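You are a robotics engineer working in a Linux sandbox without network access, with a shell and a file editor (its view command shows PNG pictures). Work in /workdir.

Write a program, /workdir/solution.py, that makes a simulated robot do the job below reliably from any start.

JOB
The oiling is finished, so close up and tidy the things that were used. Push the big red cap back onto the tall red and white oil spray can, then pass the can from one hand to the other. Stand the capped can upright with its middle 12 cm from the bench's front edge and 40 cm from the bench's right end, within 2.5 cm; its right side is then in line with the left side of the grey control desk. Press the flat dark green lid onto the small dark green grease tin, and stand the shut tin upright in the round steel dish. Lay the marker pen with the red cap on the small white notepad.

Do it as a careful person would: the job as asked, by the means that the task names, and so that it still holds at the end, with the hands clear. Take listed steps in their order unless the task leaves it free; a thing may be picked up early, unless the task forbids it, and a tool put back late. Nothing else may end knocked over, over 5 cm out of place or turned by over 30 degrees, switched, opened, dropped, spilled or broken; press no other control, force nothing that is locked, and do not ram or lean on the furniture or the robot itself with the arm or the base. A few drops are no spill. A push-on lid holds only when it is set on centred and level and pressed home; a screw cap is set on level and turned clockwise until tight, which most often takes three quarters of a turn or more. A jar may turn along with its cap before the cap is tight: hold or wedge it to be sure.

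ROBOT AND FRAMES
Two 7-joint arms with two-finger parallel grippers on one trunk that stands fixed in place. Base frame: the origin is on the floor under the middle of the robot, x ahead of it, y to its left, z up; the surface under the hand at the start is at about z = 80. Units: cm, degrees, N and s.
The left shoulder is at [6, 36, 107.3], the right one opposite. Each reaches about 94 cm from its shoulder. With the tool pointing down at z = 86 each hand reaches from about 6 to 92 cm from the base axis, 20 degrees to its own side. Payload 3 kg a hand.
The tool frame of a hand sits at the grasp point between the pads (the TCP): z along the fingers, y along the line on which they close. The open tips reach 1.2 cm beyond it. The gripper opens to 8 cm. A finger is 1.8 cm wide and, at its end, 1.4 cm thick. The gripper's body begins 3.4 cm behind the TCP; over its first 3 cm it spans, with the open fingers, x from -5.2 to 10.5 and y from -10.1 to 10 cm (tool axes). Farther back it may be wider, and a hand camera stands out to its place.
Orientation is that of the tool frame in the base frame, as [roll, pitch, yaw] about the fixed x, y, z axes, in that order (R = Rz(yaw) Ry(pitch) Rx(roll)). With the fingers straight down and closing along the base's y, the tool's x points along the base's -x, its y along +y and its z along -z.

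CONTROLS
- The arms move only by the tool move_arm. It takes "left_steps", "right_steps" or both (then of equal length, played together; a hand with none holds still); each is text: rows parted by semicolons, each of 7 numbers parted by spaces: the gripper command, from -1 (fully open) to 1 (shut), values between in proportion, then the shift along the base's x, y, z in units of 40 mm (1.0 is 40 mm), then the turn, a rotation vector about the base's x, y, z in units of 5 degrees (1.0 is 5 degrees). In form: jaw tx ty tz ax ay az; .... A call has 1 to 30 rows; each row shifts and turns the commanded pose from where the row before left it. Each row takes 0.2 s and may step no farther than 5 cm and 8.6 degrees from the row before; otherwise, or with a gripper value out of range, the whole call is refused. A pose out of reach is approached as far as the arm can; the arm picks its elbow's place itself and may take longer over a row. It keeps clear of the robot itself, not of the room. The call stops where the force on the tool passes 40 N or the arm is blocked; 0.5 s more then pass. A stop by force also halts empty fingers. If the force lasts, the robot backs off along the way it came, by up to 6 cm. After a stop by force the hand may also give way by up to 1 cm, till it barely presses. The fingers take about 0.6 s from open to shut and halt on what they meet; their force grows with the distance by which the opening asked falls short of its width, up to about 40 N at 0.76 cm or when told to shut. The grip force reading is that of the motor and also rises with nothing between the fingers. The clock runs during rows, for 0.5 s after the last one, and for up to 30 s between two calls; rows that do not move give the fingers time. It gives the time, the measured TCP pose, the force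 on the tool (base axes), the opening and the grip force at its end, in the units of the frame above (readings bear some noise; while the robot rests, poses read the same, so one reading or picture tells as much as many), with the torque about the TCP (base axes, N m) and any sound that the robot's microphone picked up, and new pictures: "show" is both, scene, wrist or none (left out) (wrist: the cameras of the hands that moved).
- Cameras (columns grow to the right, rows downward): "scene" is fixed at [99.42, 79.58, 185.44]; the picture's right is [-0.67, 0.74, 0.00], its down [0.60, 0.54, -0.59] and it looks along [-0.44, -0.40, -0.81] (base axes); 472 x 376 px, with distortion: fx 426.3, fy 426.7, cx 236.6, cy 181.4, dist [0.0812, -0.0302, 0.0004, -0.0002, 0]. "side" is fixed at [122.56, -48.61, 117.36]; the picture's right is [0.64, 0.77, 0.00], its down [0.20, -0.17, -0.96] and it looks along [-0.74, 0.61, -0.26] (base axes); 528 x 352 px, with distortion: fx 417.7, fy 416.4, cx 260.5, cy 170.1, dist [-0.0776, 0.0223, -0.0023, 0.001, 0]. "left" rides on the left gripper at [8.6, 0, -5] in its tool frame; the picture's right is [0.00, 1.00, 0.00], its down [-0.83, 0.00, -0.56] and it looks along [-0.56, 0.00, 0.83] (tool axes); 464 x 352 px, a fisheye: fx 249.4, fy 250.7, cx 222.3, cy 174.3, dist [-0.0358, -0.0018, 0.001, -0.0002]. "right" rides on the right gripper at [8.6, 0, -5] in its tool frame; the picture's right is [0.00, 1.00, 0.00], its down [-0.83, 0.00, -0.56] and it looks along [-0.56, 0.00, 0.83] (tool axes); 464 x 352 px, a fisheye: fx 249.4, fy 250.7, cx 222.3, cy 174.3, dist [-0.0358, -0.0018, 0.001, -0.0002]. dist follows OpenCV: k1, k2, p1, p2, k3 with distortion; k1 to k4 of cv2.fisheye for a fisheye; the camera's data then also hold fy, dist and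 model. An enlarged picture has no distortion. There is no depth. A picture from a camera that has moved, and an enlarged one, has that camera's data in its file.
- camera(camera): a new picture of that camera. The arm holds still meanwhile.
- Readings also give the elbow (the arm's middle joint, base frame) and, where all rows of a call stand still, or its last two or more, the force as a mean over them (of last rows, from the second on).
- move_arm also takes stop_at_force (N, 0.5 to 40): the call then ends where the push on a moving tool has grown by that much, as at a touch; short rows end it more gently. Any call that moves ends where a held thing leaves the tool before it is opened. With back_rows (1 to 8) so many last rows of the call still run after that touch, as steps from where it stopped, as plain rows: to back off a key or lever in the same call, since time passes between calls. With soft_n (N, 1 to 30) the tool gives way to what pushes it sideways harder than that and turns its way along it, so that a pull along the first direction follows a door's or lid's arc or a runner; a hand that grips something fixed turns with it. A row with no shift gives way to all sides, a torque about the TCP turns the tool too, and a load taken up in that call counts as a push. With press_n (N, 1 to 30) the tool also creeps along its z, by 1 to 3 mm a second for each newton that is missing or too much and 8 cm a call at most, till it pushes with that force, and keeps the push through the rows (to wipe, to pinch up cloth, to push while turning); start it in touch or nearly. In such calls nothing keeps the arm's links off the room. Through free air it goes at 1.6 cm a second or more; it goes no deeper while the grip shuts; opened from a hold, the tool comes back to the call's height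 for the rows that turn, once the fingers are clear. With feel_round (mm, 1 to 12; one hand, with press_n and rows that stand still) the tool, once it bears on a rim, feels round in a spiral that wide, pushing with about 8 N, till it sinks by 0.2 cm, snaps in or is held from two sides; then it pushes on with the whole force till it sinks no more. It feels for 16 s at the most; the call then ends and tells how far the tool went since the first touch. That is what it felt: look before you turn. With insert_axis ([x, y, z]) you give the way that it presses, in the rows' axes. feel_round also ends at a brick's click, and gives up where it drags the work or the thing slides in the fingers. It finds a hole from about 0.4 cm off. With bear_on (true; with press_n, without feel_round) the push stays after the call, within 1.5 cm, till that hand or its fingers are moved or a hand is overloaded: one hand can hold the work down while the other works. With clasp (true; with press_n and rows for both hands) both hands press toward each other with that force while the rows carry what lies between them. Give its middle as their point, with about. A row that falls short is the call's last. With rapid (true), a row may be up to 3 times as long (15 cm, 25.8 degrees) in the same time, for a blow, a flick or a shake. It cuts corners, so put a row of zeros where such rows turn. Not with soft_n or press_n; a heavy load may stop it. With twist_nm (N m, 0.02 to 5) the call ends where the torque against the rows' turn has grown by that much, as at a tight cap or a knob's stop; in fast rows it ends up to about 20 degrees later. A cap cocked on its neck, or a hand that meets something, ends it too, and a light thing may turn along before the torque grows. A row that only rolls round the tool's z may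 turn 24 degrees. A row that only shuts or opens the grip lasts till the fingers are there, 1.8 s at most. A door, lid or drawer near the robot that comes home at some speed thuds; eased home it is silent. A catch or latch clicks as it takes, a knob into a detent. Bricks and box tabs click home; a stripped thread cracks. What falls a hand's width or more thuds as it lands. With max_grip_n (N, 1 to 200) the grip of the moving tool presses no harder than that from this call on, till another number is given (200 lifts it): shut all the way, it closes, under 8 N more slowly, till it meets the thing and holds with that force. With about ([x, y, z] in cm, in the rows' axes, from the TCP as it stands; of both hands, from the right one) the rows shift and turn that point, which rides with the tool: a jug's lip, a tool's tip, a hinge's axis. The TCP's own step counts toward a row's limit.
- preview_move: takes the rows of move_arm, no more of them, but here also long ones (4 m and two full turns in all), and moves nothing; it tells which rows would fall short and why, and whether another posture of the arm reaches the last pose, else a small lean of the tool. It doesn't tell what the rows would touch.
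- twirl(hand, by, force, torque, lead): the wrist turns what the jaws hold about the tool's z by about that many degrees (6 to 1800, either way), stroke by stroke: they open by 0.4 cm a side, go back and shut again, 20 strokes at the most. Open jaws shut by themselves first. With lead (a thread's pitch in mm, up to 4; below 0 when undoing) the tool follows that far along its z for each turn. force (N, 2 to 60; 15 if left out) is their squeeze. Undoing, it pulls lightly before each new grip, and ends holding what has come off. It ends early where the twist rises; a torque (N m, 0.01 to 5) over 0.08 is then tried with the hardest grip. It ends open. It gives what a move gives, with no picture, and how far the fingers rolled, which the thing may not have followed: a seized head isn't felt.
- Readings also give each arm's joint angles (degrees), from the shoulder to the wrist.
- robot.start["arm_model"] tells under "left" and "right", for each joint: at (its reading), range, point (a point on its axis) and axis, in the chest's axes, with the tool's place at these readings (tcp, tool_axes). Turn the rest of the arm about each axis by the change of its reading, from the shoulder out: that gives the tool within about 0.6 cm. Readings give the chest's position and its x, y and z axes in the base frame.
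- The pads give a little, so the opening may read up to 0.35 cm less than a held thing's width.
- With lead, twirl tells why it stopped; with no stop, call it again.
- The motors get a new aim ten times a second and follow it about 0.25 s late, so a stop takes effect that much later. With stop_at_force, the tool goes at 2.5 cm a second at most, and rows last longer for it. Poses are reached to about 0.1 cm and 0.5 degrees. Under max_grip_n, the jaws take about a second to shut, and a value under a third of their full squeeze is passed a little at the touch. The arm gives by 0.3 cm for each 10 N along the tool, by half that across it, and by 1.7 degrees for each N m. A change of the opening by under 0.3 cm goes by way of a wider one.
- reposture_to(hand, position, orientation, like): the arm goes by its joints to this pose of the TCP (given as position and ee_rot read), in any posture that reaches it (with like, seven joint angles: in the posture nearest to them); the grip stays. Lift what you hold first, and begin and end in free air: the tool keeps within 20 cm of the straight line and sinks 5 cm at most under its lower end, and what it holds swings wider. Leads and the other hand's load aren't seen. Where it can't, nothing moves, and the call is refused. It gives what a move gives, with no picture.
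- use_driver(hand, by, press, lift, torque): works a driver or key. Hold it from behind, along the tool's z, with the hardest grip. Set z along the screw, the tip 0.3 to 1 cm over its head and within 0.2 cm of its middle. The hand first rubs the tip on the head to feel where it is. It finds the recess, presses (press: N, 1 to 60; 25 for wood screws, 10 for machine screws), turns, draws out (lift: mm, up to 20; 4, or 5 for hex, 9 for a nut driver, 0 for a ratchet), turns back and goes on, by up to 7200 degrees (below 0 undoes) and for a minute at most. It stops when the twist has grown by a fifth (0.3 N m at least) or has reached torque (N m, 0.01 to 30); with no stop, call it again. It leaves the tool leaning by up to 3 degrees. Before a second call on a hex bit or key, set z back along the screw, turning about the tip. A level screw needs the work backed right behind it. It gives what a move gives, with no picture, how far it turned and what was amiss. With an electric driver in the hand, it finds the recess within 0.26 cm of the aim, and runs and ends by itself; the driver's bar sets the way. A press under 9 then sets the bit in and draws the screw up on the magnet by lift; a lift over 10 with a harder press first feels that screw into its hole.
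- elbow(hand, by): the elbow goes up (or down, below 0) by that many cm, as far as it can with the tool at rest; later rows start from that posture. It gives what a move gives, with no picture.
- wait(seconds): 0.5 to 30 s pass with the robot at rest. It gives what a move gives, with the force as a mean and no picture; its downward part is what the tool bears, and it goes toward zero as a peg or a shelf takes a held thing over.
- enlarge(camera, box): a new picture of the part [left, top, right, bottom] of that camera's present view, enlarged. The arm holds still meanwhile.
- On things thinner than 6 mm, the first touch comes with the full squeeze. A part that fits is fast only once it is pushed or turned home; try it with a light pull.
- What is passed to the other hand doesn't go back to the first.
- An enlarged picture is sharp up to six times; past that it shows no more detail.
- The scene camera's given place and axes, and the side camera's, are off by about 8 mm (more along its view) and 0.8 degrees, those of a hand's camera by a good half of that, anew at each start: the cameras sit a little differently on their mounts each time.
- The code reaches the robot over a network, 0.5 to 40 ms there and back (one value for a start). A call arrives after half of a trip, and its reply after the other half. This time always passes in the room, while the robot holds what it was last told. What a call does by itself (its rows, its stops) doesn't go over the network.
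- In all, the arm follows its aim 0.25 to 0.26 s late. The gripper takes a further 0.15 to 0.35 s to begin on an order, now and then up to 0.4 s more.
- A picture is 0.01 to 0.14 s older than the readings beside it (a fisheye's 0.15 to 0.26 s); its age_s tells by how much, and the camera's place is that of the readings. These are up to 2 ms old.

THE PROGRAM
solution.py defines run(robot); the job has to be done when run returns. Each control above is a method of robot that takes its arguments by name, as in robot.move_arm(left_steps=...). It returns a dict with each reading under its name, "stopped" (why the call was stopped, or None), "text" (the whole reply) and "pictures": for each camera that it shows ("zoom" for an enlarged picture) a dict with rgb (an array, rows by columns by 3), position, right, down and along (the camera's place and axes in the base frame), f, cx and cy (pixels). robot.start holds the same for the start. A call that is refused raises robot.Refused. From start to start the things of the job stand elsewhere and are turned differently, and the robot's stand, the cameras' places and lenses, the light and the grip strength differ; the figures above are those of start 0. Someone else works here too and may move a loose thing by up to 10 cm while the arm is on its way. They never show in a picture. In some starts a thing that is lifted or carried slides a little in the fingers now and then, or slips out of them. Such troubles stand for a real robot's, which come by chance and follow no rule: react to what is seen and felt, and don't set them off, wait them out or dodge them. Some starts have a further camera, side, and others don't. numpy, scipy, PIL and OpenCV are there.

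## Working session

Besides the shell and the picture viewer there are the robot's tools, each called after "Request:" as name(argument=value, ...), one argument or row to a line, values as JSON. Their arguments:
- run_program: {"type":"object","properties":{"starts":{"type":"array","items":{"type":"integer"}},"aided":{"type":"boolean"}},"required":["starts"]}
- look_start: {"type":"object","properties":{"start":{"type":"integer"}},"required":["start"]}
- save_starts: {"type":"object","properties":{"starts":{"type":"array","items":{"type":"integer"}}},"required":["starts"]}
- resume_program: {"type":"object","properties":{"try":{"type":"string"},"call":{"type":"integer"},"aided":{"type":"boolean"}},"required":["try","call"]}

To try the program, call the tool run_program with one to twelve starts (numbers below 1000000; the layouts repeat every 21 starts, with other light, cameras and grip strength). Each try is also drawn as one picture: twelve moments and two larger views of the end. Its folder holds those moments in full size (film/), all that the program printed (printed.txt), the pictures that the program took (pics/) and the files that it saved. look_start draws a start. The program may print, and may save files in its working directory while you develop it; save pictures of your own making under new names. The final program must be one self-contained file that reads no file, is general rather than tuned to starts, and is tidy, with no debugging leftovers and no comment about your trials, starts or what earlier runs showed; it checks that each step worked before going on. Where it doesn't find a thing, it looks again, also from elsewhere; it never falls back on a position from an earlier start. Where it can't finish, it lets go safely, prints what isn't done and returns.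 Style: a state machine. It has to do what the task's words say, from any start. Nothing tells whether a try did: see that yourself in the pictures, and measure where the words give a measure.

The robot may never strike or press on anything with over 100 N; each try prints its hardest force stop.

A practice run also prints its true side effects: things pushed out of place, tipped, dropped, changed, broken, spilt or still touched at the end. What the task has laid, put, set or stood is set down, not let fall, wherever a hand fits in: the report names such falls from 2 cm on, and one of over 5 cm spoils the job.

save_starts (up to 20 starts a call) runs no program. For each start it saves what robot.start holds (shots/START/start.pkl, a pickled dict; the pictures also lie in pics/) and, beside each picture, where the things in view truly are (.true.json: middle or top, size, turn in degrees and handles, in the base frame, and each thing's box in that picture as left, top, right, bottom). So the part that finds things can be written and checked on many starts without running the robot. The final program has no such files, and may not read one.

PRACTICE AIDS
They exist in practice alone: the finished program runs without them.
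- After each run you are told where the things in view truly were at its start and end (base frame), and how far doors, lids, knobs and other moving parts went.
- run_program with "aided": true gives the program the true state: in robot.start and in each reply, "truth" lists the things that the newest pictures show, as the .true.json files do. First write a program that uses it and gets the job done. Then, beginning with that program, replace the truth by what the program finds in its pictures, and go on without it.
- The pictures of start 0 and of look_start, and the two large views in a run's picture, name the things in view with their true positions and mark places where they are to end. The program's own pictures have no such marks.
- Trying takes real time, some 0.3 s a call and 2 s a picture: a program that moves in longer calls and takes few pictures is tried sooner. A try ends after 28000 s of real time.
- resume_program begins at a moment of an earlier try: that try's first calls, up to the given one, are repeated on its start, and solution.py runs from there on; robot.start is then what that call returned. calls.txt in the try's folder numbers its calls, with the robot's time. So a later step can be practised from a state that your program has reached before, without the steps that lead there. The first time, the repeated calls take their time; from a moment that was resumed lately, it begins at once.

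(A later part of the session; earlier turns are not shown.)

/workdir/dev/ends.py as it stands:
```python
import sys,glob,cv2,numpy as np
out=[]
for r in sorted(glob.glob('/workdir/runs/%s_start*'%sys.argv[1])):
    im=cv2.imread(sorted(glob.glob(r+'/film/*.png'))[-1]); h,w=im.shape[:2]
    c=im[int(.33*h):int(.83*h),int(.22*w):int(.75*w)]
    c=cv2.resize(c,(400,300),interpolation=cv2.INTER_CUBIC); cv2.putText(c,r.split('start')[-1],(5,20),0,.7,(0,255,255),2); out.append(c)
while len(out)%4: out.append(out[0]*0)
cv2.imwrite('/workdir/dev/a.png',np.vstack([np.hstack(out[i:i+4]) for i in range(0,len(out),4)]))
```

View /workdir/dev/a.png

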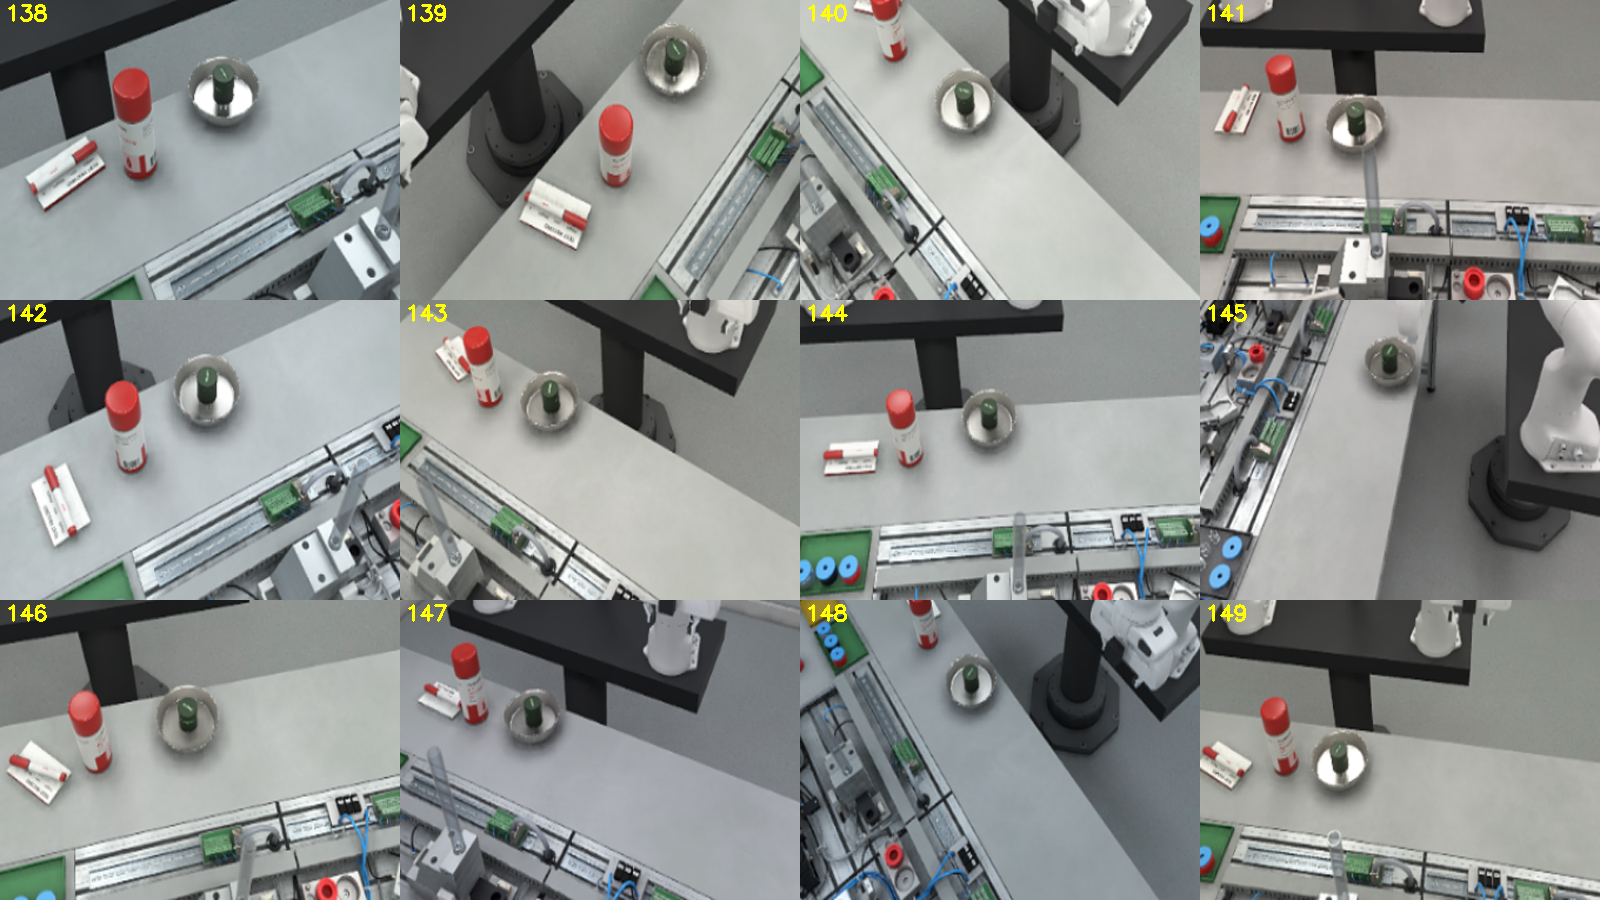

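```bash
cd /workdir && python3 - <<'EOF'
import glob,cv2,numpy as np
out=[cv2.resize(cv2.imread(sorted(glob.glob(f'runs/058_start{s}/film/*.png'))[-1]),(600,480),interpolation=cv2.INTER_CUBIC) for s in (140,145,148)]
cv2.imwrite('dev/a.png',np.hstack(out))
EOF
ls runs/058_start145/pics | tail -14; python3 - <<'EOF'
import glob,cv2,numpy as np
f=sorted(glob.glob('/workdir/runs/058_start145/pics/*zoom*.png'))[-18:]
out=[]
for p in f:
    im=cv2.resize(cv2.imread(p),(266,266)); cv2.putText(im,p.split('/')[-1][:8],(3,16),0,.55,(0,255,255),1); out.append(im)
while len(out)%6: out.append(out[0]*0)
cv2.imwrite('/workdir/dev/b.png',np.vstack([np.hstack(out[i:i+6]) for i in range(0,len(out),6)]))
EOF
```

```text
248_zoom.json
248_zoom.png
256_zoom.json
256_zoom.png
262_zoom.json
262_zoom.png
265_zoom.json
265_zoom.png
268_zoom.json
268_zoom.png
274_zoom.json
274_zoom.png
277_zoom.json
277_zoom.png
```

View /workdir/dev/a.png

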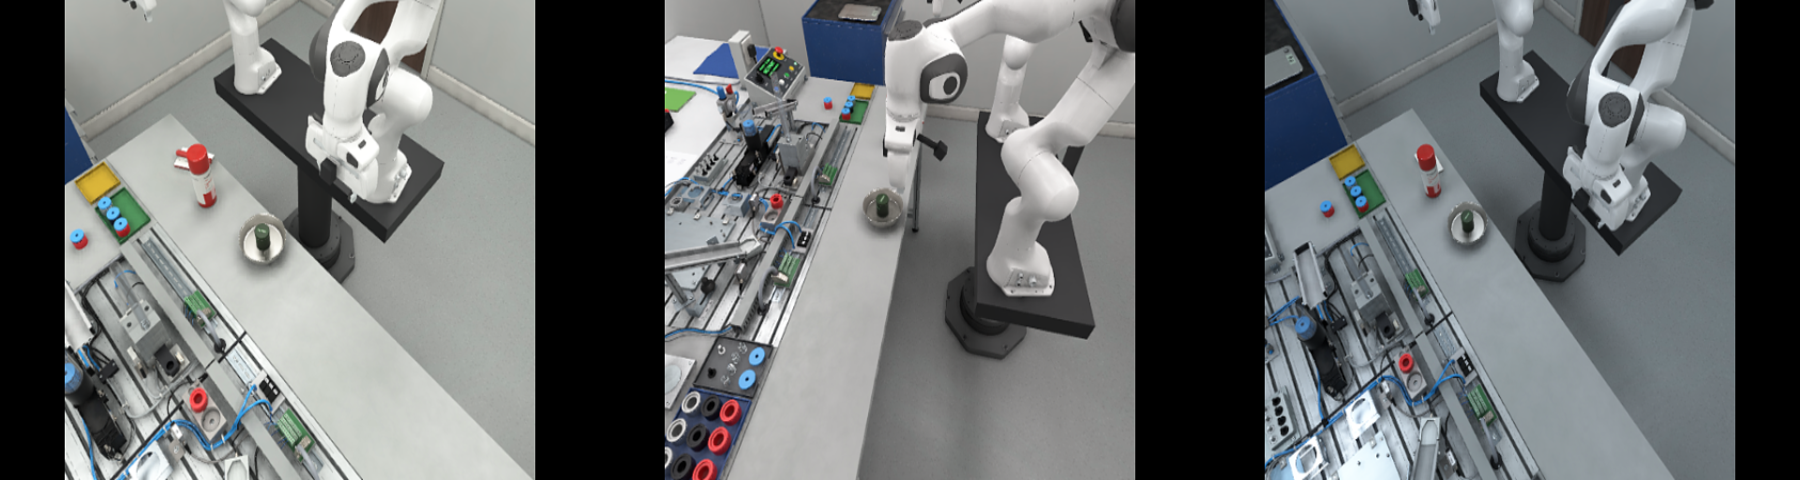

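View /workdir/dev/b.png

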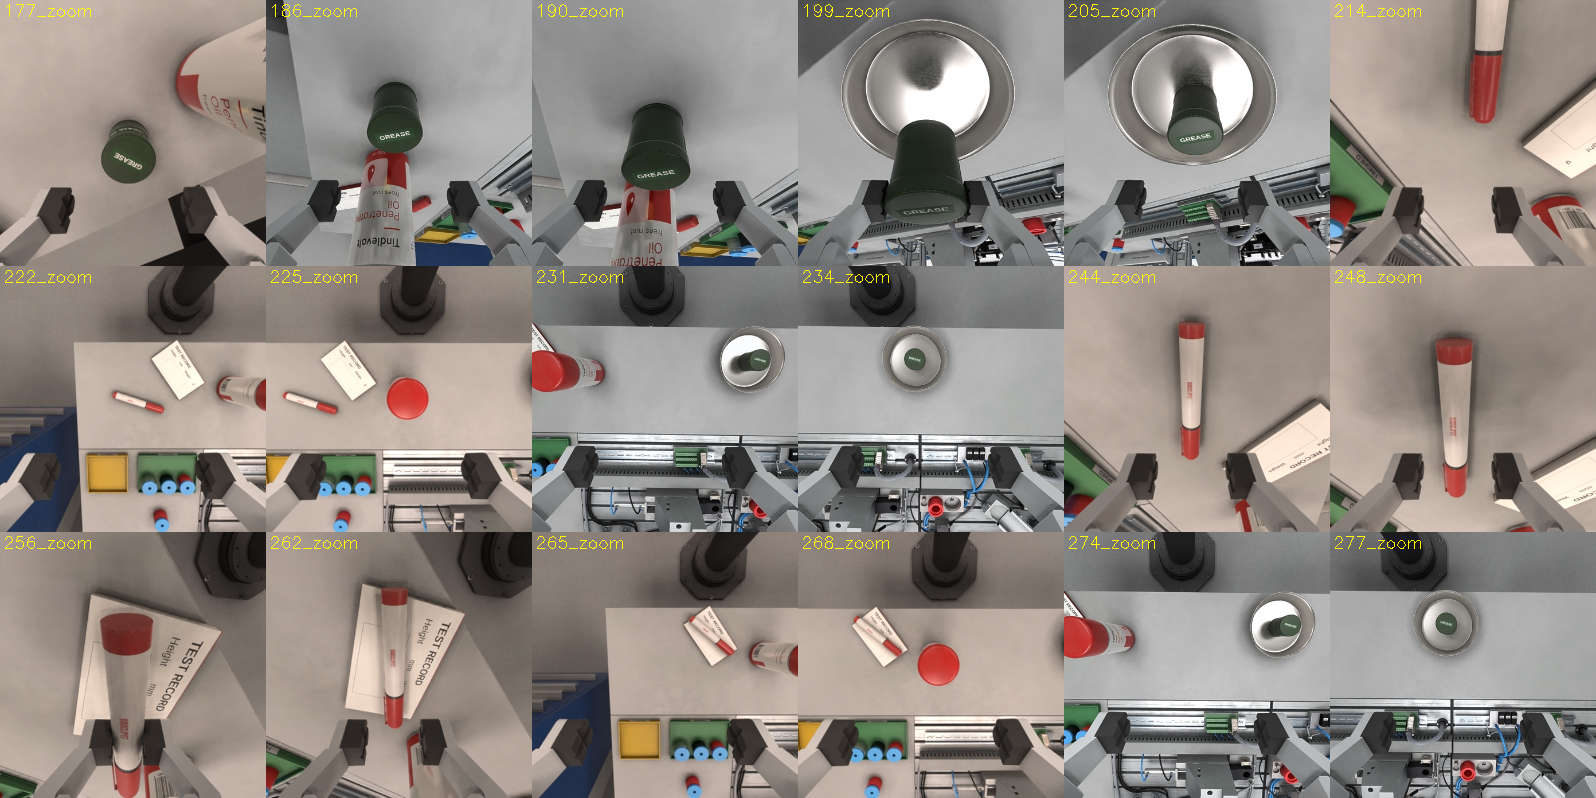

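Request:
run_program(
  starts=[150,151,152,153,154,155,156,157,158,159,160,161],
)

```text
start 150: the program ran to its end; ended at 387 s after 217 calls; force stops 0; side effects: none; picture: runs/059_start150/film.png
truly, at the start (base frame, cm): penetrating oil can middle [67.3, 18.7, 88.1], turned -61.0 degrees; front of the bench top [58.2, 30.0, 80.0], turned -90.0 degrees; grease tin middle [70.8, 0.7, 82.5], turned -21.0 degrees; parts dish top [51.0, 18.0, 81.4], turned 102.0 degrees; marker pen middle [67.4, -22.6, 80.9], turned -101.0 degrees; pad of test records middle [50.7, -24.7, 80.4], turned 28.0 degrees; grease tin lid middle [67.0, -12.0, 80.5], turned -90.0 degrees; end cap middle [81.7, -20.7, 82.9], turned -90.0 degrees; steel parts dish middle [51.0, 18.0, 82.1], turned 102.0 degrees; end cap middle [81.5, -25.6, 82.9], turned -50.0 degrees; finished cylinder middle [81.7, -20.7, 81.5], turned -90.0 degrees; tray of finished cylinders middle [79.2, -25.5, 80.6], turned -90.0 degrees; finished cylinder middle [81.5, -25.6, 81.5], turned -50.0 degrees; lid middle [65.0, 30.0, 82.3], turned -90.0 degrees; end cap middle [81.7, -30.7, 82.9], turned -10.0 degrees; finished cylinder middle [81.7, -30.7, 81.5], turned -10.0 degrees
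truly, at the end (base frame, cm): penetrating oil can middle [55.9, -9.7, 88.1], turned -120.0 degrees; front of the bench top [58.2, 30.0, 80.0], turned -90.0 degrees; grease tin middle [50.8, 17.9, 83.9], turned -35.0 degrees; parts dish top [51.0, 18.0, 81.4], turned 102.0 degrees; marker pen middle [50.1, -24.8, 81.7], turned -152.0 degrees; pad of test records middle [50.7, -24.8, 80.4], turned 28.0 degrees; grease tin lid middle [50.8, 17.9, 86.2], turned -60.0 degrees; steel parts dish middle [51.0, 18.0, 82.1], turned 102.0 degrees; lid middle [55.9, -9.7, 95.3], turned -135.0 degrees
truly, parts that move: spring feeder slide slides from 0 (shut) to 66 (open) mm: 0 at the start, 0 to 0 on the way, 0 at the end; upper coils slides from 0 (shut) to 8 (open) mm: 0 at the start, 0 to 0 on the way, 0 at the end
The job is done.

start 151: the program ran to its end; ended at 376 s after 209 calls; force stops 0; side effects: none; picture: runs/059_start151/film.png
truly, at the start (base frame, cm): penetrating oil can middle [66.2, 18.0, 88.1], turned -90.0 degrees; front of the bench top [58.2, 30.0, 80.0], turned -90.0 degrees; grease tin middle [69.1, -5.2, 82.5], turned -87.0 degrees; parts dish top [51.1, 3.0, 81.4], turned -92.0 degrees; marker pen middle [68.0, -26.0, 80.9], turned -90.0 degrees; pad of test records middle [58.4, -22.6, 80.4], turned 161.0 degrees; grease tin lid middle [67.0, -12.0, 80.5], turned -90.0 degrees; lid middle [65.0, 30.0, 82.3], turned -90.0 degrees; steel parts dish middle [51.1, 3.0, 82.1], turned -92.0 degrees; end cap middle [81.7, -20.7, 82.9], turned -90.0 degrees; end cap middle [81.5, -25.6, 82.9], turned -50.0 degrees; tray of finished cylinders middle [79.2, -25.5, 80.6], turned -90.0 degrees; finished cylinder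 middle [81.7, -20.7, 81.5], turned -90.0 degrees; end cap middle [81.7, -30.7, 82.9], turned -10.0 degrees; finished cylinder middle [81.5, -25.6, 81.5], turned -50.0 degrees; finished cylinder middle [81.7, -30.7, 81.5], turned -10.0 degrees
truly, at the end (base frame, cm): penetrating oil can middle [56.2, -10.1, 88.1], turned -150.0 degrees; front of the bench top [58.2, 30.0, 80.0], turned -90.0 degrees; grease tin middle [51.2, 3.0, 83.9], turned -102.0 degrees; parts dish top [51.1, 3.0, 81.4], turned -92.0 degrees; marker pen middle [58.4, -22.6, 81.7], turned 145.0 degrees; pad of test records middle [58.4, -22.6, 80.4], turned 161.0 degrees; lid middle [56.2, -10.1, 95.3], turned 165.0 degrees
truly, parts that move: spring feeder slide slides from 0 (shut) to 66 (open) mm: 0 at the start, 0 to 0 on the way, 0 at the end; upper coils slides from 0 (shut) to 8 (open) mm: 0 at the start, 0 to 0 on the way, 0 at the end
The job is done.

start 152: the program ran to its end; ended at 400 s after 218 calls; force stops 0; side effects: none; picture: runs/059_start152/film.png
truly, at the start (base frame, cm): penetrating oil can middle [72.3, 24.4, 88.1], turned 39.0 degrees; front of the bench top [63.2, 35.0, 80.0], turned -90.0 degrees; grease tin middle [75.8, 2.5, 82.5], turned -51.0 degrees; parts dish top [56.2, 11.7, 81.4], turned -10.0 degrees; marker pen middle [68.8, -20.5, 80.9], turned -96.0 degrees; pad of test records middle [56.1, -18.0, 80.4], turned -8.0 degrees; steel parts dish middle [56.2, 11.7, 82.1], turned -10.0 degrees; lid middle [70.0, 35.0, 82.3], turned -90.0 degrees; grease tin lid middle [72.0, -7.0, 80.5], turned -90.0 degrees
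truly, at the end (base frame, cm): penetrating oil can middle [61.4, -4.8, 88.1], turned -32.0 degrees; front of the bench top [63.2, 35.0, 80.0], turned -90.0 degrees; grease tin middle [56.0, 11.8, 83.9], turned -51.0 degrees; parts dish top [56.2, 11.7, 81.4], turned -10.0 degrees; marker pen middle [55.9, -17.9, 81.7], turned -173.0 degrees; pad of test records middle [56.1, -18.0, 80.4], turned -8.0 degrees; grease tin lid middle [56.0, 11.8, 86.2], turned 30.0 degrees
truly, parts that move: spring feeder slide slides from 0 (shut) to 66 (open) mm: 0 at the start, 0 to 0 on the way, 0 at the end; upper coils slides from 0 (shut) to 8 (open) mm: 0 at the start, 0 to 0 on the way, 0 at the end
The job is done.

start 153: the program ran to its end; ended at 371 s after 205 calls; force stops 0; side effects: none; picture: runs/059_start153/film.png
truly, at the start (base frame, cm): penetrating oil can middle [68.6, 27.3, 88.1], turned -82.0 degrees; front of the bench top [58.2, 40.0, 80.0], turned -90.0 degrees; grease tin middle [64.5, 11.9, 82.5], turned -69.0 degrees; parts dish top [52.3, 25.5, 81.4], turned 91.0 degrees; marker pen middle [68.0, -16.0, 80.9], turned -90.0 degrees; pad of test records middle [51.5, -11.5, 80.4], turned -155.0 degrees; steel parts dish middle [52.3, 25.5, 82.1], turned 91.0 degrees; lid middle [65.0, 40.0, 82.3], turned -90.0 degrees; grease tin lid middle [67.0, -2.0, 80.5], turned -90.0 degrees
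truly, at the end (base frame, cm): penetrating oil can middle [55.9, -0.2, 88.1], turned -142.0 degrees; front of the bench top [58.2, 40.0, 80.0], turned -90.0 degrees; grease tin middle [52.0, 25.5, 83.9], turned -69.0 degrees; parts dish top [52.3, 25.5, 81.4], turned 91.0 degrees; marker pen middle [51.7, -11.7, 81.7], turned 26.0 degrees; pad of test records middle [51.5, -11.5, 80.4], turned -155.0 degrees; grease tin lid middle [52.0, 25.5, 86.2], turned -16.0 degrees; steel parts dish middle [52.3, 25.5, 82.1], turned 91.0 degrees
truly, parts that move: spring feeder slide slides from 0 (shut) to 66 (open) mm: 0 at the start, 0 to 0 on the way, 0 at the end; upper coils slides from 0 (shut) to 8 (open) mm: 0 at the start, 0 to 0 on the way, 0 at the end
The job is done.

start 154: the program ran to its end; ended at 372 s after 208 calls; force stops 0; side effects: none; picture: runs/059_start154/film.png
truly, at the start (base frame, cm): penetrating oil can middle [76.0, 20.3, 88.1], turned -167.0 degrees; front of the bench top [63.2, 35.0, 80.0], turned -90.0 degrees; grease tin middle [75.8, 3.9, 82.5], turned -118.0 degrees; parts dish top [59.1, 14.4, 81.4], turned 123.0 degrees; marker pen middle [73.5, -20.4, 80.9], turned 80.0 degrees; pad of test records middle [56.1, -20.3, 80.4], turned 30.0 degrees; grease tin lid middle [72.0, -7.0, 80.5], turned -90.0 degrees; end cap middle [86.5, -20.6, 82.9], turned -50.0 degrees; end cap middle [86.7, -25.7, 82.9], turned -10.0 degrees; end cap middle [86.7, -15.7, 82.9], turned -90.0 degrees; tray of finished cylinders middle [84.2, -20.5, 80.6], turned -90.0 degrees; finished cylinder middle [86.5, -20.6, 81.5], turned -50.0 degrees; finished cylinder middle [86.7, -25.7, 81.5], turned -10.0 degrees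; finished cylinder middle [86.7, -15.7, 81.5], turned -90.0 degrees; lid middle [70.0, 35.0, 82.3], turned -90.0 degrees; reject tray middle [84.2, -37.0, 80.6], turned -90.0 degrees
truly, at the end (base frame, cm): penetrating oil can middle [60.9, -4.9, 88.1], turned 134.0 degrees; front of the bench top [63.2, 35.0, 80.0], turned -90.0 degrees; grease tin middle [58.7, 14.5, 83.9], turned -118.0 degrees; parts dish top [59.1, 14.4, 81.4], turned 123.0 degrees; marker pen middle [56.0, -20.5, 81.7], turned 30.0 degrees; pad of test records middle [56.1, -20.3, 80.4], turned 30.0 degrees; grease tin lid middle [58.7, 14.5, 86.2], turned 29.0 degrees
truly, parts that move: spring feeder slide slides from 0 (shut) to 66 (open) mm: 0 at the start, 0 to 0 on the way, 0 at the end; upper coils slides from 0 (shut) to 8 (open) mm: 0 at the start, 0 to 0 on the way, 0 at the end
The job is done.

start 155: the program ran to its end; ended at 355 s after 201 calls; force stops 0; side effects: none; picture: runs/059_start155/film.png
truly, at the start (base frame, cm): penetrating oil can middle [70.3, 19.4, 88.1], turned -54.0 degrees; front of the bench top [58.2, 35.0, 80.0], turned -90.0 degrees; grease tin middle [68.8, 2.7, 82.5], turned -113.0 degrees; parts dish top [52.4, 14.9, 81.4], turned 108.0 degrees; marker pen middle [64.8, -19.0, 80.9], turned 155.0 degrees; pad of test records middle [49.4, -19.8, 80.4], turned -170.0 degrees; steel parts dish middle [52.4, 14.9, 82.1], turned 108.0 degrees; lid middle [65.0, 35.0, 82.3], turned -90.0 degrees; grease tin lid middle [67.0, -7.0, 80.5], turned -90.0 degrees; end cap middle [81.5, -20.6, 82.9], turned -50.0 degrees; end cap middle [81.7, -15.7, 82.9], turned -90.0 degrees; tray of finished cylinders middle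 [79.2, -20.5, 80.6], turned -90.0 degrees; end cap middle [81.7, -25.7, 82.9], turned -10.0 degrees; finished cylinder middle [81.5, -20.6, 81.5], turned -50.0 degrees; finished cylinder middle [81.7, -15.7, 81.5], turned -90.0 degrees; finished cylinder middle [81.7, -25.7, 81.5], turned -10.0 degrees
truly, at the end (base frame, cm): penetrating oil can middle [55.6, -4.5, 88.1], turned -133.0 degrees; front of the bench top [58.2, 35.0, 80.0], turned -90.0 degrees; grease tin middle [52.2, 14.9, 83.9], turned -97.0 degrees; parts dish top [52.4, 14.9, 81.4], turned 108.0 degrees; marker pen middle [49.4, -20.1, 81.7], turned 10.0 degrees; pad of test records middle [49.4, -19.8, 80.4], turned -170.0 degrees; grease tin lid middle [52.2, 14.9, 86.2], turned -45.0 degrees; steel parts dish middle [52.4, 14.9, 82.1], turned 108.0 degrees
truly, parts that move: spring feeder slide slides from 0 (shut) to 66 (open) mm: 0 at the start, 0 to 0 on the way, 0 at the end; upper coils slides from 0 (shut) to 8 (open) mm: 0 at the start, 0 to 0 on the way, 0 at the end
The job is done.

start 156: the program ran to its end; ended at 366 s after 206 calls; force stops 0; side effects: none; picture: runs/059_start156/film.png
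truly, at the start (base frame, cm): penetrating oil can middle [74.6, 23.2, 88.1], turned -75.0 degrees; front of the bench top [63.2, 35.0, 80.0], turned -90.0 degrees; grease tin middle [75.9, 4.6, 82.5], turned -75.0 degrees; parts dish top [56.5, 19.1, 81.4], turned 89.0 degrees; marker pen middle [51.6, -17.1, 80.9], turned 105.0 degrees; pad of test records middle [64.9, -19.4, 80.4], turned 33.0 degrees; lid middle [70.0, 35.0, 82.3], turned -90.0 degrees; steel parts dish middle [56.5, 19.1, 82.1], turned 89.0 degrees; grease tin lid middle [72.0, -7.0, 80.5], turned -90.0 degrees; upper coils middle [97.0, 21.3, 92.9], slid to 0.0 (shut 0.0, open 0.8)
truly, at the end (base frame, cm): penetrating oil can middle [60.8, -4.9, 88.1], turned -133.0 degrees; front of the bench top [63.2, 35.0, 80.0], turned -90.0 degrees; grease tin middle [56.2, 19.3, 83.9], turned -90.0 degrees; parts dish top [56.5, 19.1, 81.4], turned 89.0 degrees; marker pen middle [65.2, -19.3, 81.7], turned 48.0 degrees; pad of test records middle [64.9, -19.4, 80.4], turned 33.0 degrees; grease tin lid middle [56.2, 19.3, 86.2], turned 15.0 degrees; steel parts dish middle [56.5, 19.1, 82.1], turned 89.0 degrees
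truly, parts that move: upper coils slides from 0 (shut) to 8 (open) mm: 0 at the start, 0 to 0 on the way, 0 at the end; spring feeder slide slides from 0 (shut) to 66 (open) mm: 0 at the start, 0 to 0 on the way, 0 at the end; cap pusher slides from 0 (shut) to 83 (open) mm: 0 at the start, 0 to 0 on the way, 0 at the end
The job is done.

start 157: the program ran to its end; ended at 422 s after 228 calls; force stops 0; side effects: none; picture: runs/059_start157/film.png
truly, at the start (base frame, cm): penetrating oil can middle [69.6, 29.5, 88.1], turned 10.0 degrees; front of the bench top [63.2, 40.0, 80.0], turned -90.0 degrees; grease tin middle [71.9, 4.4, 82.5], turned -100.0 degrees; parts dish top [61.2, 17.0, 81.4], turned -90.0 degrees; marker pen middle [72.7, -13.0, 80.9], turned -59.0 degrees; pad of test records middle [58.6, -16.5, 80.4], turned 47.0 degrees; steel parts dish middle [61.2, 17.0, 82.1], turned -90.0 degrees; lid middle [70.0, 40.0, 82.3], turned -90.0 degrees
truly, at the end (base frame, cm): penetrating oil can middle [60.9, 0.1, 88.1], turned -50.0 degrees; front of the bench top [63.2, 40.0, 80.0], turned -90.0 degrees; grease tin middle [61.1, 16.9, 83.9], turned -160.0 degrees; parts dish top [61.2, 17.0, 81.4], turned -90.0 degrees; marker pen middle [58.9, -16.4, 81.7], turned 46.0 degrees; pad of test records middle [58.6, -16.5, 80.4], turned 47.0 degrees; grease tin lid middle [61.1, 16.9, 86.2], turned -120.0 degrees
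truly, parts that move: spring feeder slide slides from 0 (shut) to 66 (open) mm: 0 at the start, 0 to 0 on the way, 0 at the end; upper coils slides from 0 (shut) to 8 (open) mm: 0 at the start, 0 to 0 on the way, 0 at the end
stow_tin: the right arm fell short of its aim: out of reach
draw_back: the right arm fell short of its aim: out of reach
The job is done.

start 158: the program ran to its end; ended at 742 s after 430 calls; force stops 0; side effects: none; picture: runs/059_start158/film.png
truly, at the start (base frame, cm): penetrating oil can middle [76.2, 23.0, 88.1], turned -90.0 degrees; front of the bench top [68.2, 35.0, 80.0], turned -90.0 degrees; grease tin middle [81.7, 1.8, 82.5], turned -152.0 degrees; parts dish top [66.2, 12.0, 81.4], turned -90.0 degrees; marker pen middle [74.3, -20.3, 80.9], turned 97.0 degrees; pad of test records middle [59.9, -21.5, 80.4], turned -138.0 degrees; lid middle [75.0, 35.0, 82.3], turned -90.0 degrees; steel parts dish middle [66.2, 12.0, 82.1], turned -90.0 degrees
truly, at the end (base frame, cm): penetrating oil can middle [66.0, -5.0, 88.1], turned -149.0 degrees; front of the bench top [68.2, 35.0, 80.0], turned -90.0 degrees; grease tin middle [66.0, 12.1, 83.9], turned -143.0 degrees; parts dish top [66.2, 12.0, 81.4], turned -90.0 degrees; marker pen middle [60.0, -21.0, 81.7], turned -138.0 degrees; pad of test records middle [59.9, -21.5, 80.4], turned -138.0 degrees
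truly, parts that move: upper coils slides from 0 (shut) to 8 (open) mm: 0 at the start, 0 to 0 on the way, 0 at the end; spring feeder slide slides from 0 (shut) to 66 (open) mm: 0 at the start, 0 to 0 on the way, 0 at the end
make_room: the tin slipped out of the right hand
lay_pen: the pen slipped out of the right hand
lay_pen: the pen does not keep still
lay_pen: the pen does not keep still
The job is done.

start 159: the program ran to its end; ended at 413 s after 219 calls; force stops 0; side effects: none; picture: runs/059_start159/film.png
truly, at the start (base frame, cm): penetrating oil can middle [75.7, 25.4, 88.1], turned 79.0 degrees; front of the bench top [63.2, 40.0, 80.0], turned -90.0 degrees; grease tin middle [52.7, 0.8, 82.5], turned 6.0 degrees; parts dish top [56.2, 21.3, 81.4], turned -32.0 degrees; marker pen middle [70.0, -6.9, 80.9], turned -178.0 degrees; pad of test records middle [55.9, -13.1, 80.4], turned -77.0 degrees; grease tin lid middle [72.0, -2.0, 80.5], turned -90.0 degrees; steel parts dish middle [56.2, 21.3, 82.1], turned -32.0 degrees; end cap middle [86.5, -15.6, 82.9], turned -50.0 degrees; end cap middle [86.7, -10.7, 82.9], turned -90.0 degrees; tray of finished cylinders middle [84.2, -15.5, 80.6], turned -90.0 degrees; lid middle [70.0, 40.0, 82.3], turned -90.0 degrees; end cap middle [86.7, -20.7, 82.9], turned -10.0 degrees; finished cylinder middle [86.5, -15.6, 81.5], turned -50.0 degrees; finished cylinder middle [86.7, -10.7, 81.5], turned -90.0 degrees; finished cylinder middle [86.7, -20.7, 81.5], turned -10.0 degrees
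truly, at the end (base frame, cm): penetrating oil can middle [60.8, 0.4, 88.1], turned 44.0 degrees; front of the bench top [63.2, 40.0, 80.0], turned -90.0 degrees; grease tin middle [55.8, 21.2, 83.9], turned 8.0 degrees; parts dish top [56.2, 21.3, 81.4], turned -32.0 degrees; marker pen middle [55.9, -13.1, 81.7], turned 103.0 degrees; pad of test records middle [55.9, -13.1, 80.4], turned -77.0 degrees; grease tin lid middle [55.8, 21.2, 86.2], turned -60.0 degrees; steel parts dish middle [56.2, 21.3, 82.1], turned -32.0 degrees
truly, parts that move: spring feeder slide slides from 0 (shut) to 66 (open) mm: 0 at the start, 0 to 0 on the way, 0 at the end; upper coils slides from 0 (shut) to 8 (open) mm: 0 at the start, 0 to 0 on the way, 0 at the end
The job is done.

start 160: the program ran to its end; ended at 368 s after 205 calls; force stops 0; side effects: none; picture: runs/059_start160/film.png
truly, at the start (base frame, cm): penetrating oil can middle [70.5, 14.3, 88.1], turned 140.0 degrees; front of the bench top [58.2, 30.0, 80.0], turned -90.0 degrees; grease tin middle [55.9, -0.7, 82.5], turned -100.0 degrees; parts dish top [52.3, 14.3, 81.4], turned 148.0 degrees; marker pen middle [68.0, -26.0, 80.9], turned -90.0 degrees; pad of test records middle [52.1, -23.8, 80.4], turned -160.0 degrees; lid middle [65.0, 30.0, 82.3], turned -90.0 degrees; steel parts dish middle [52.3, 14.3, 82.1], turned 148.0 degrees; grease tin lid middle [67.0, -12.0, 80.5], turned -90.0 degrees; end cap middle [81.7, -20.6, 82.9], turned -90.0 degrees; tray of finished cylinders middle [79.2, -25.5, 80.6], turned -90.0 degrees; end cap middle [81.5, -25.6, 82.9], turned -50.0 degrees; finished cylinder middle [81.7, -20.6, 81.5], turned -90.0 degrees; finished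 cylinder middle [81.5, -25.6, 81.5], turned -50.0 degrees; end cap middle [81.7, -30.6, 82.9], turned -10.0 degrees
truly, at the end (base frame, cm): penetrating oil can middle [56.4, -9.9, 88.1], turned 81.0 degrees; front of the bench top [58.2, 30.0, 80.0], turned -90.0 degrees; grease tin middle [52.3, 14.2, 83.9], turned -40.0 degrees; parts dish top [52.3, 14.3, 81.4], turned 148.0 degrees; marker pen middle [52.1, -23.9, 81.7], turned 21.0 degrees; pad of test records middle [52.1, -23.8, 80.4], turned -160.0 degrees; grease tin lid middle [52.3, 14.2, 86.2], turned -15.0 degrees; lid middle [56.4, -9.9, 95.3], turned -149.0 degrees; steel parts dish middle [52.3, 14.3, 82.1], turned 148.0 degrees
truly, parts that move: spring feeder slide slides from 0 (shut) to 66 (open) mm: 0 at the start, 0 to 0 on the way, 0 at the end; upper coils slides from 0 (shut) to 8 (open) mm: 0 at the start, 0 to 0 on the way, 0 at the end
The job is done.

start 161: the program ran to its end; ended at 419 s after 228 calls; force stops 0; side effects: none; picture: runs/059_start161/film.png
truly, at the start (base frame, cm): penetrating oil can middle [66.2, 28.0, 88.1], turned -90.0 degrees; front of the bench top [58.2, 40.0, 80.0], turned -90.0 degrees; grease tin middle [63.6, 5.4, 82.5], turned -56.0 degrees; parts dish top [52.9, 25.9, 81.4], turned 175.0 degrees; marker pen middle [68.0, -16.0, 80.9], turned -90.0 degrees; pad of test records middle [50.2, -15.2, 80.4], turned -60.0 degrees; steel parts dish middle [52.9, 25.9, 82.1], turned 175.0 degrees; lid middle [65.0, 40.0, 82.3], turned -90.0 degrees; grease tin lid middle [67.0, -2.0, 80.5], turned -90.0 degrees
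truly, at the end (base frame, cm): penetrating oil can middle [55.7, 0.1, 88.1], turned -151.0 degrees; front of the bench top [58.2, 40.0, 80.0], turned -90.0 degrees; grease tin middle [52.9, 25.8, 83.9], turned 65.0 degrees; parts dish top [52.9, 25.9, 81.4], turned 175.0 degrees; marker pen middle [50.0, -15.4, 81.7], turned -60.0 degrees; pad of test records middle [50.2, -15.2, 80.4], turned -60.0 degrees; grease tin lid middle [52.9, 25.8, 86.2], turned -25.0 degrees; steel parts dish middle [52.9, 25.9, 82.1], turned 175.0 degrees
truly, parts that move: spring feeder slide slides from 0 (shut) to 66 (open) mm: 0 at the start, 0 to 0 on the way, 0 at the end; upper coils slides from 0 (shut) to 8 (open) mm: 0 at the start, 0 to 0 on the way, 0 at the end
The job is done.
```

```bash
cd /workdir && cmp solution.py dev/old/solution_v10_plain.py && echo same-as-v10 && python3 - <<'EOF'
import glob,cv2,numpy as np
def sheet(files,path,size=230,cols=7):
    out=[]
    for p in files:
        im=cv2.resize(cv2.imread(p),(size,size)); cv2.putText(im,p.split('/')[-1][:8],(3,16),0,.55,(0,255,255),1); out.append(im)
    while len(out)%cols: out.append(out[0]*0)
    cv2.imwrite(path,np.vstack([np.hstack(out[i:i+cols]) for i in range(0,len(out),cols)]))
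f=sorted(glob.glob('/workdir/runs/059_start158/pics/*zoom*.png')); print(len(f),[p.split('/')[-1][:3] for p in f[-45:]])
sheet(f[-39:-4],'/workdir/dev/a.png')
f=sorted(glob.glob('/workdir/runs/059_start157/pics/*zoom*.png')); print(len(f),[p.split('/')[-1][:3] for p in f[-21:]])
sheet(f[-18:-4],'/workdir/dev/b.png')
EOF
```

```text
same-as-v10
74 ['243', '249', '257', '265', '270', '280', '284', '289', '292', '301', '305', '311', '315', '322', '326', '332', '336', '339', '344', '351', '354', '359', '362', '371', '375', '378', '382', '385', '389', '396', '400', '406', '410', '418', '421', '426', '429', '437', '442', '448', '454', '457', '460', '466', '469']
35 ['129', '133', '139', '142', '164', '178', '181', '187', '190', '196', '200', '208', '214', '223', '227', '235', '242', '245', '248', '253', '256']
```

View /workdir/dev/a.png

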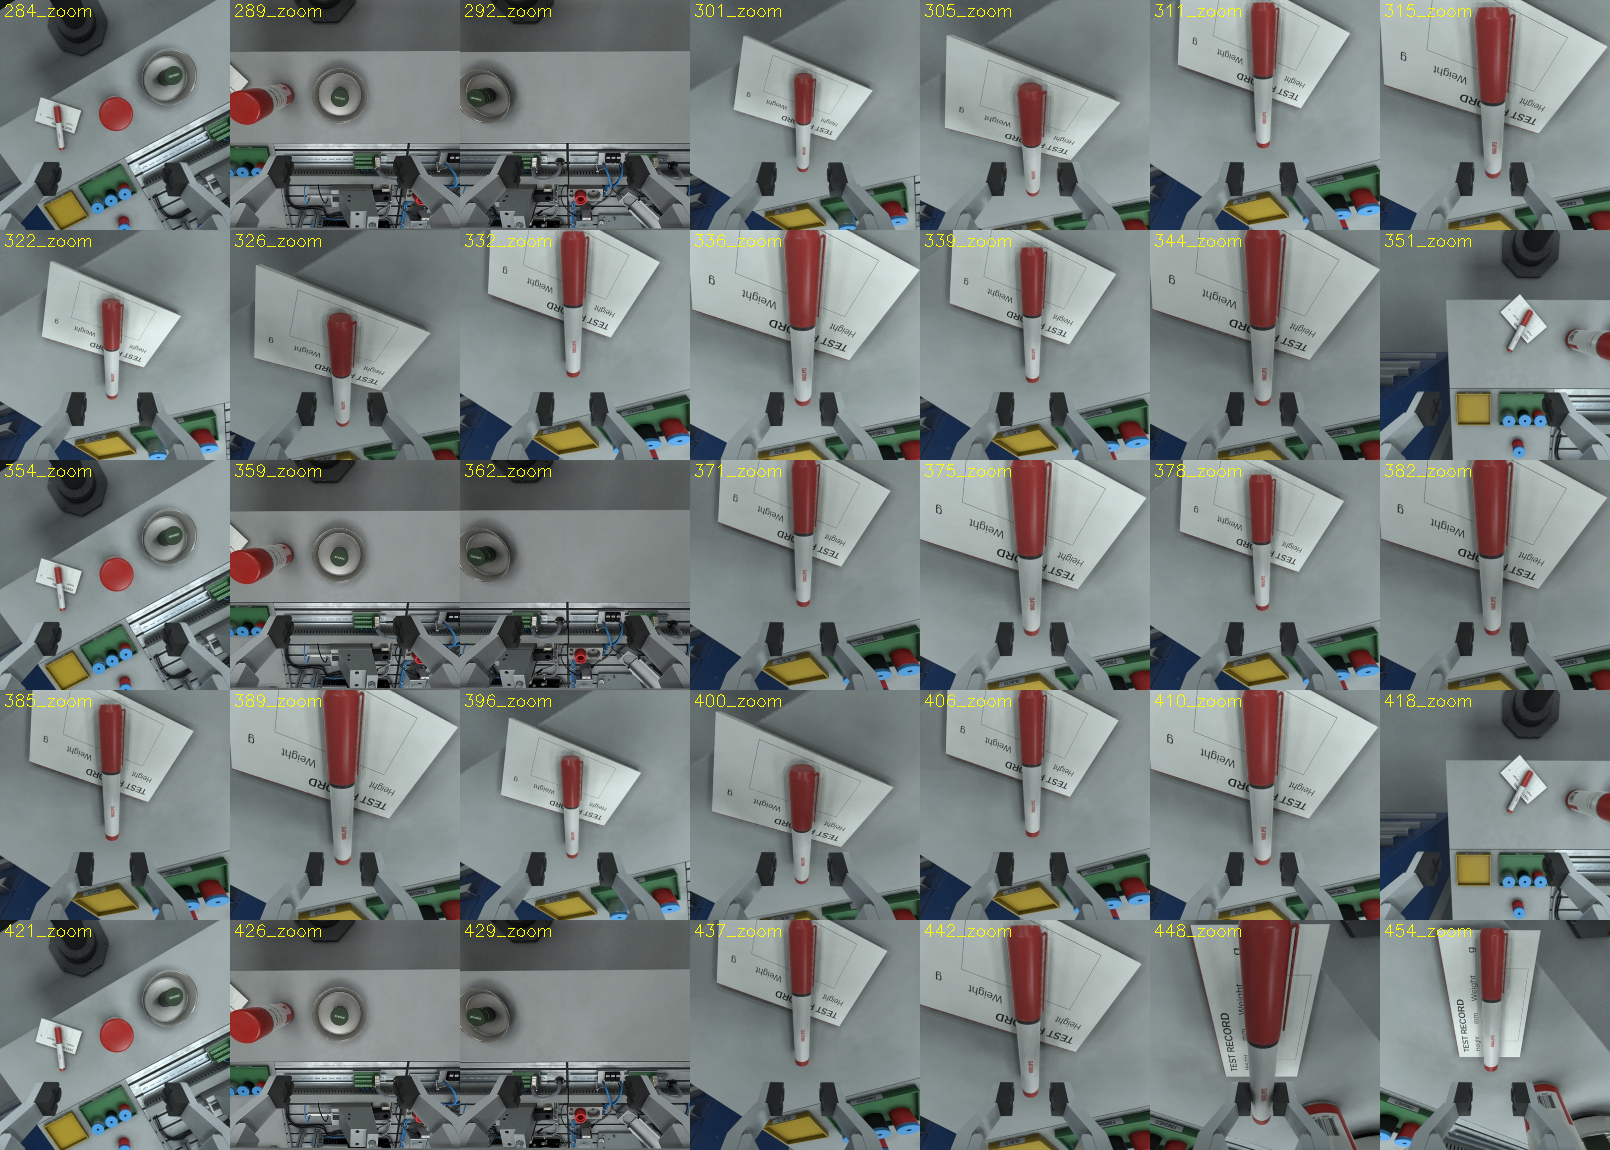

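View /workdir/dev/b.png

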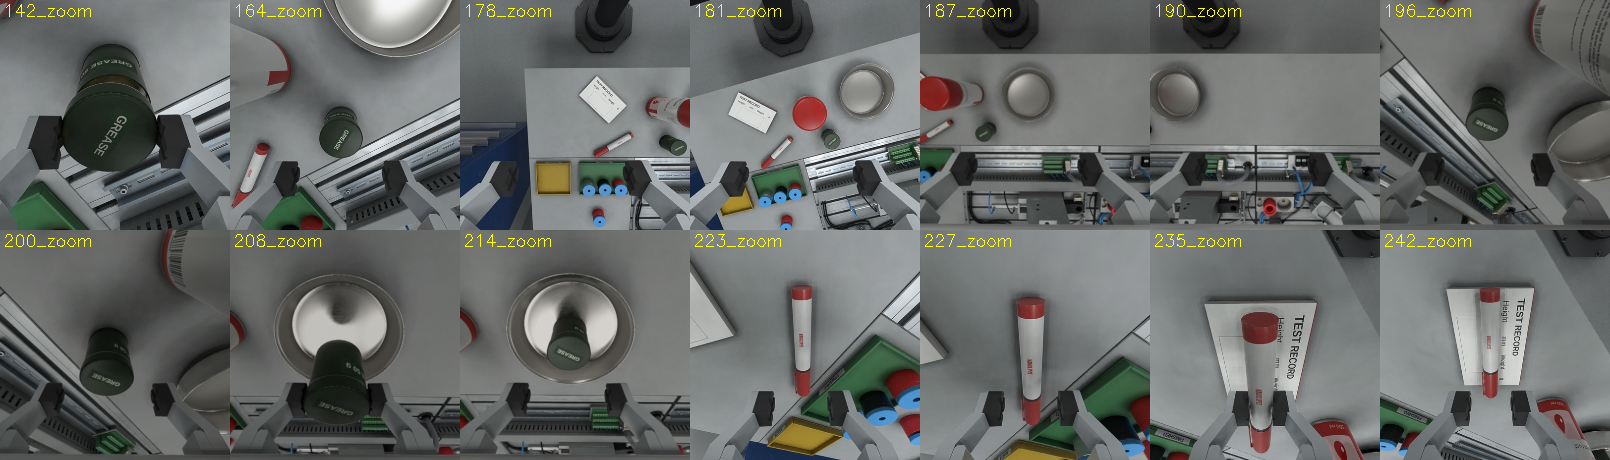

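```bash
cd /workdir && cmp solution.py dev/old/solution_v10_plain.py && echo "same as v10 plain" && wc -l solution.py && python3 dev/ends.py 059 && ls -la dev/a.png && grep -n -i -E "open\(|pickle|truth|np\.load|imread|imwrite|\.save\(|debug|start [0-9]|trial" solution.py | head -20
```

```text
same as v10 plain
1825 solution.py
-rw-r--r-- 1 agent agent 1938602 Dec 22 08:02 dev/a.png
```

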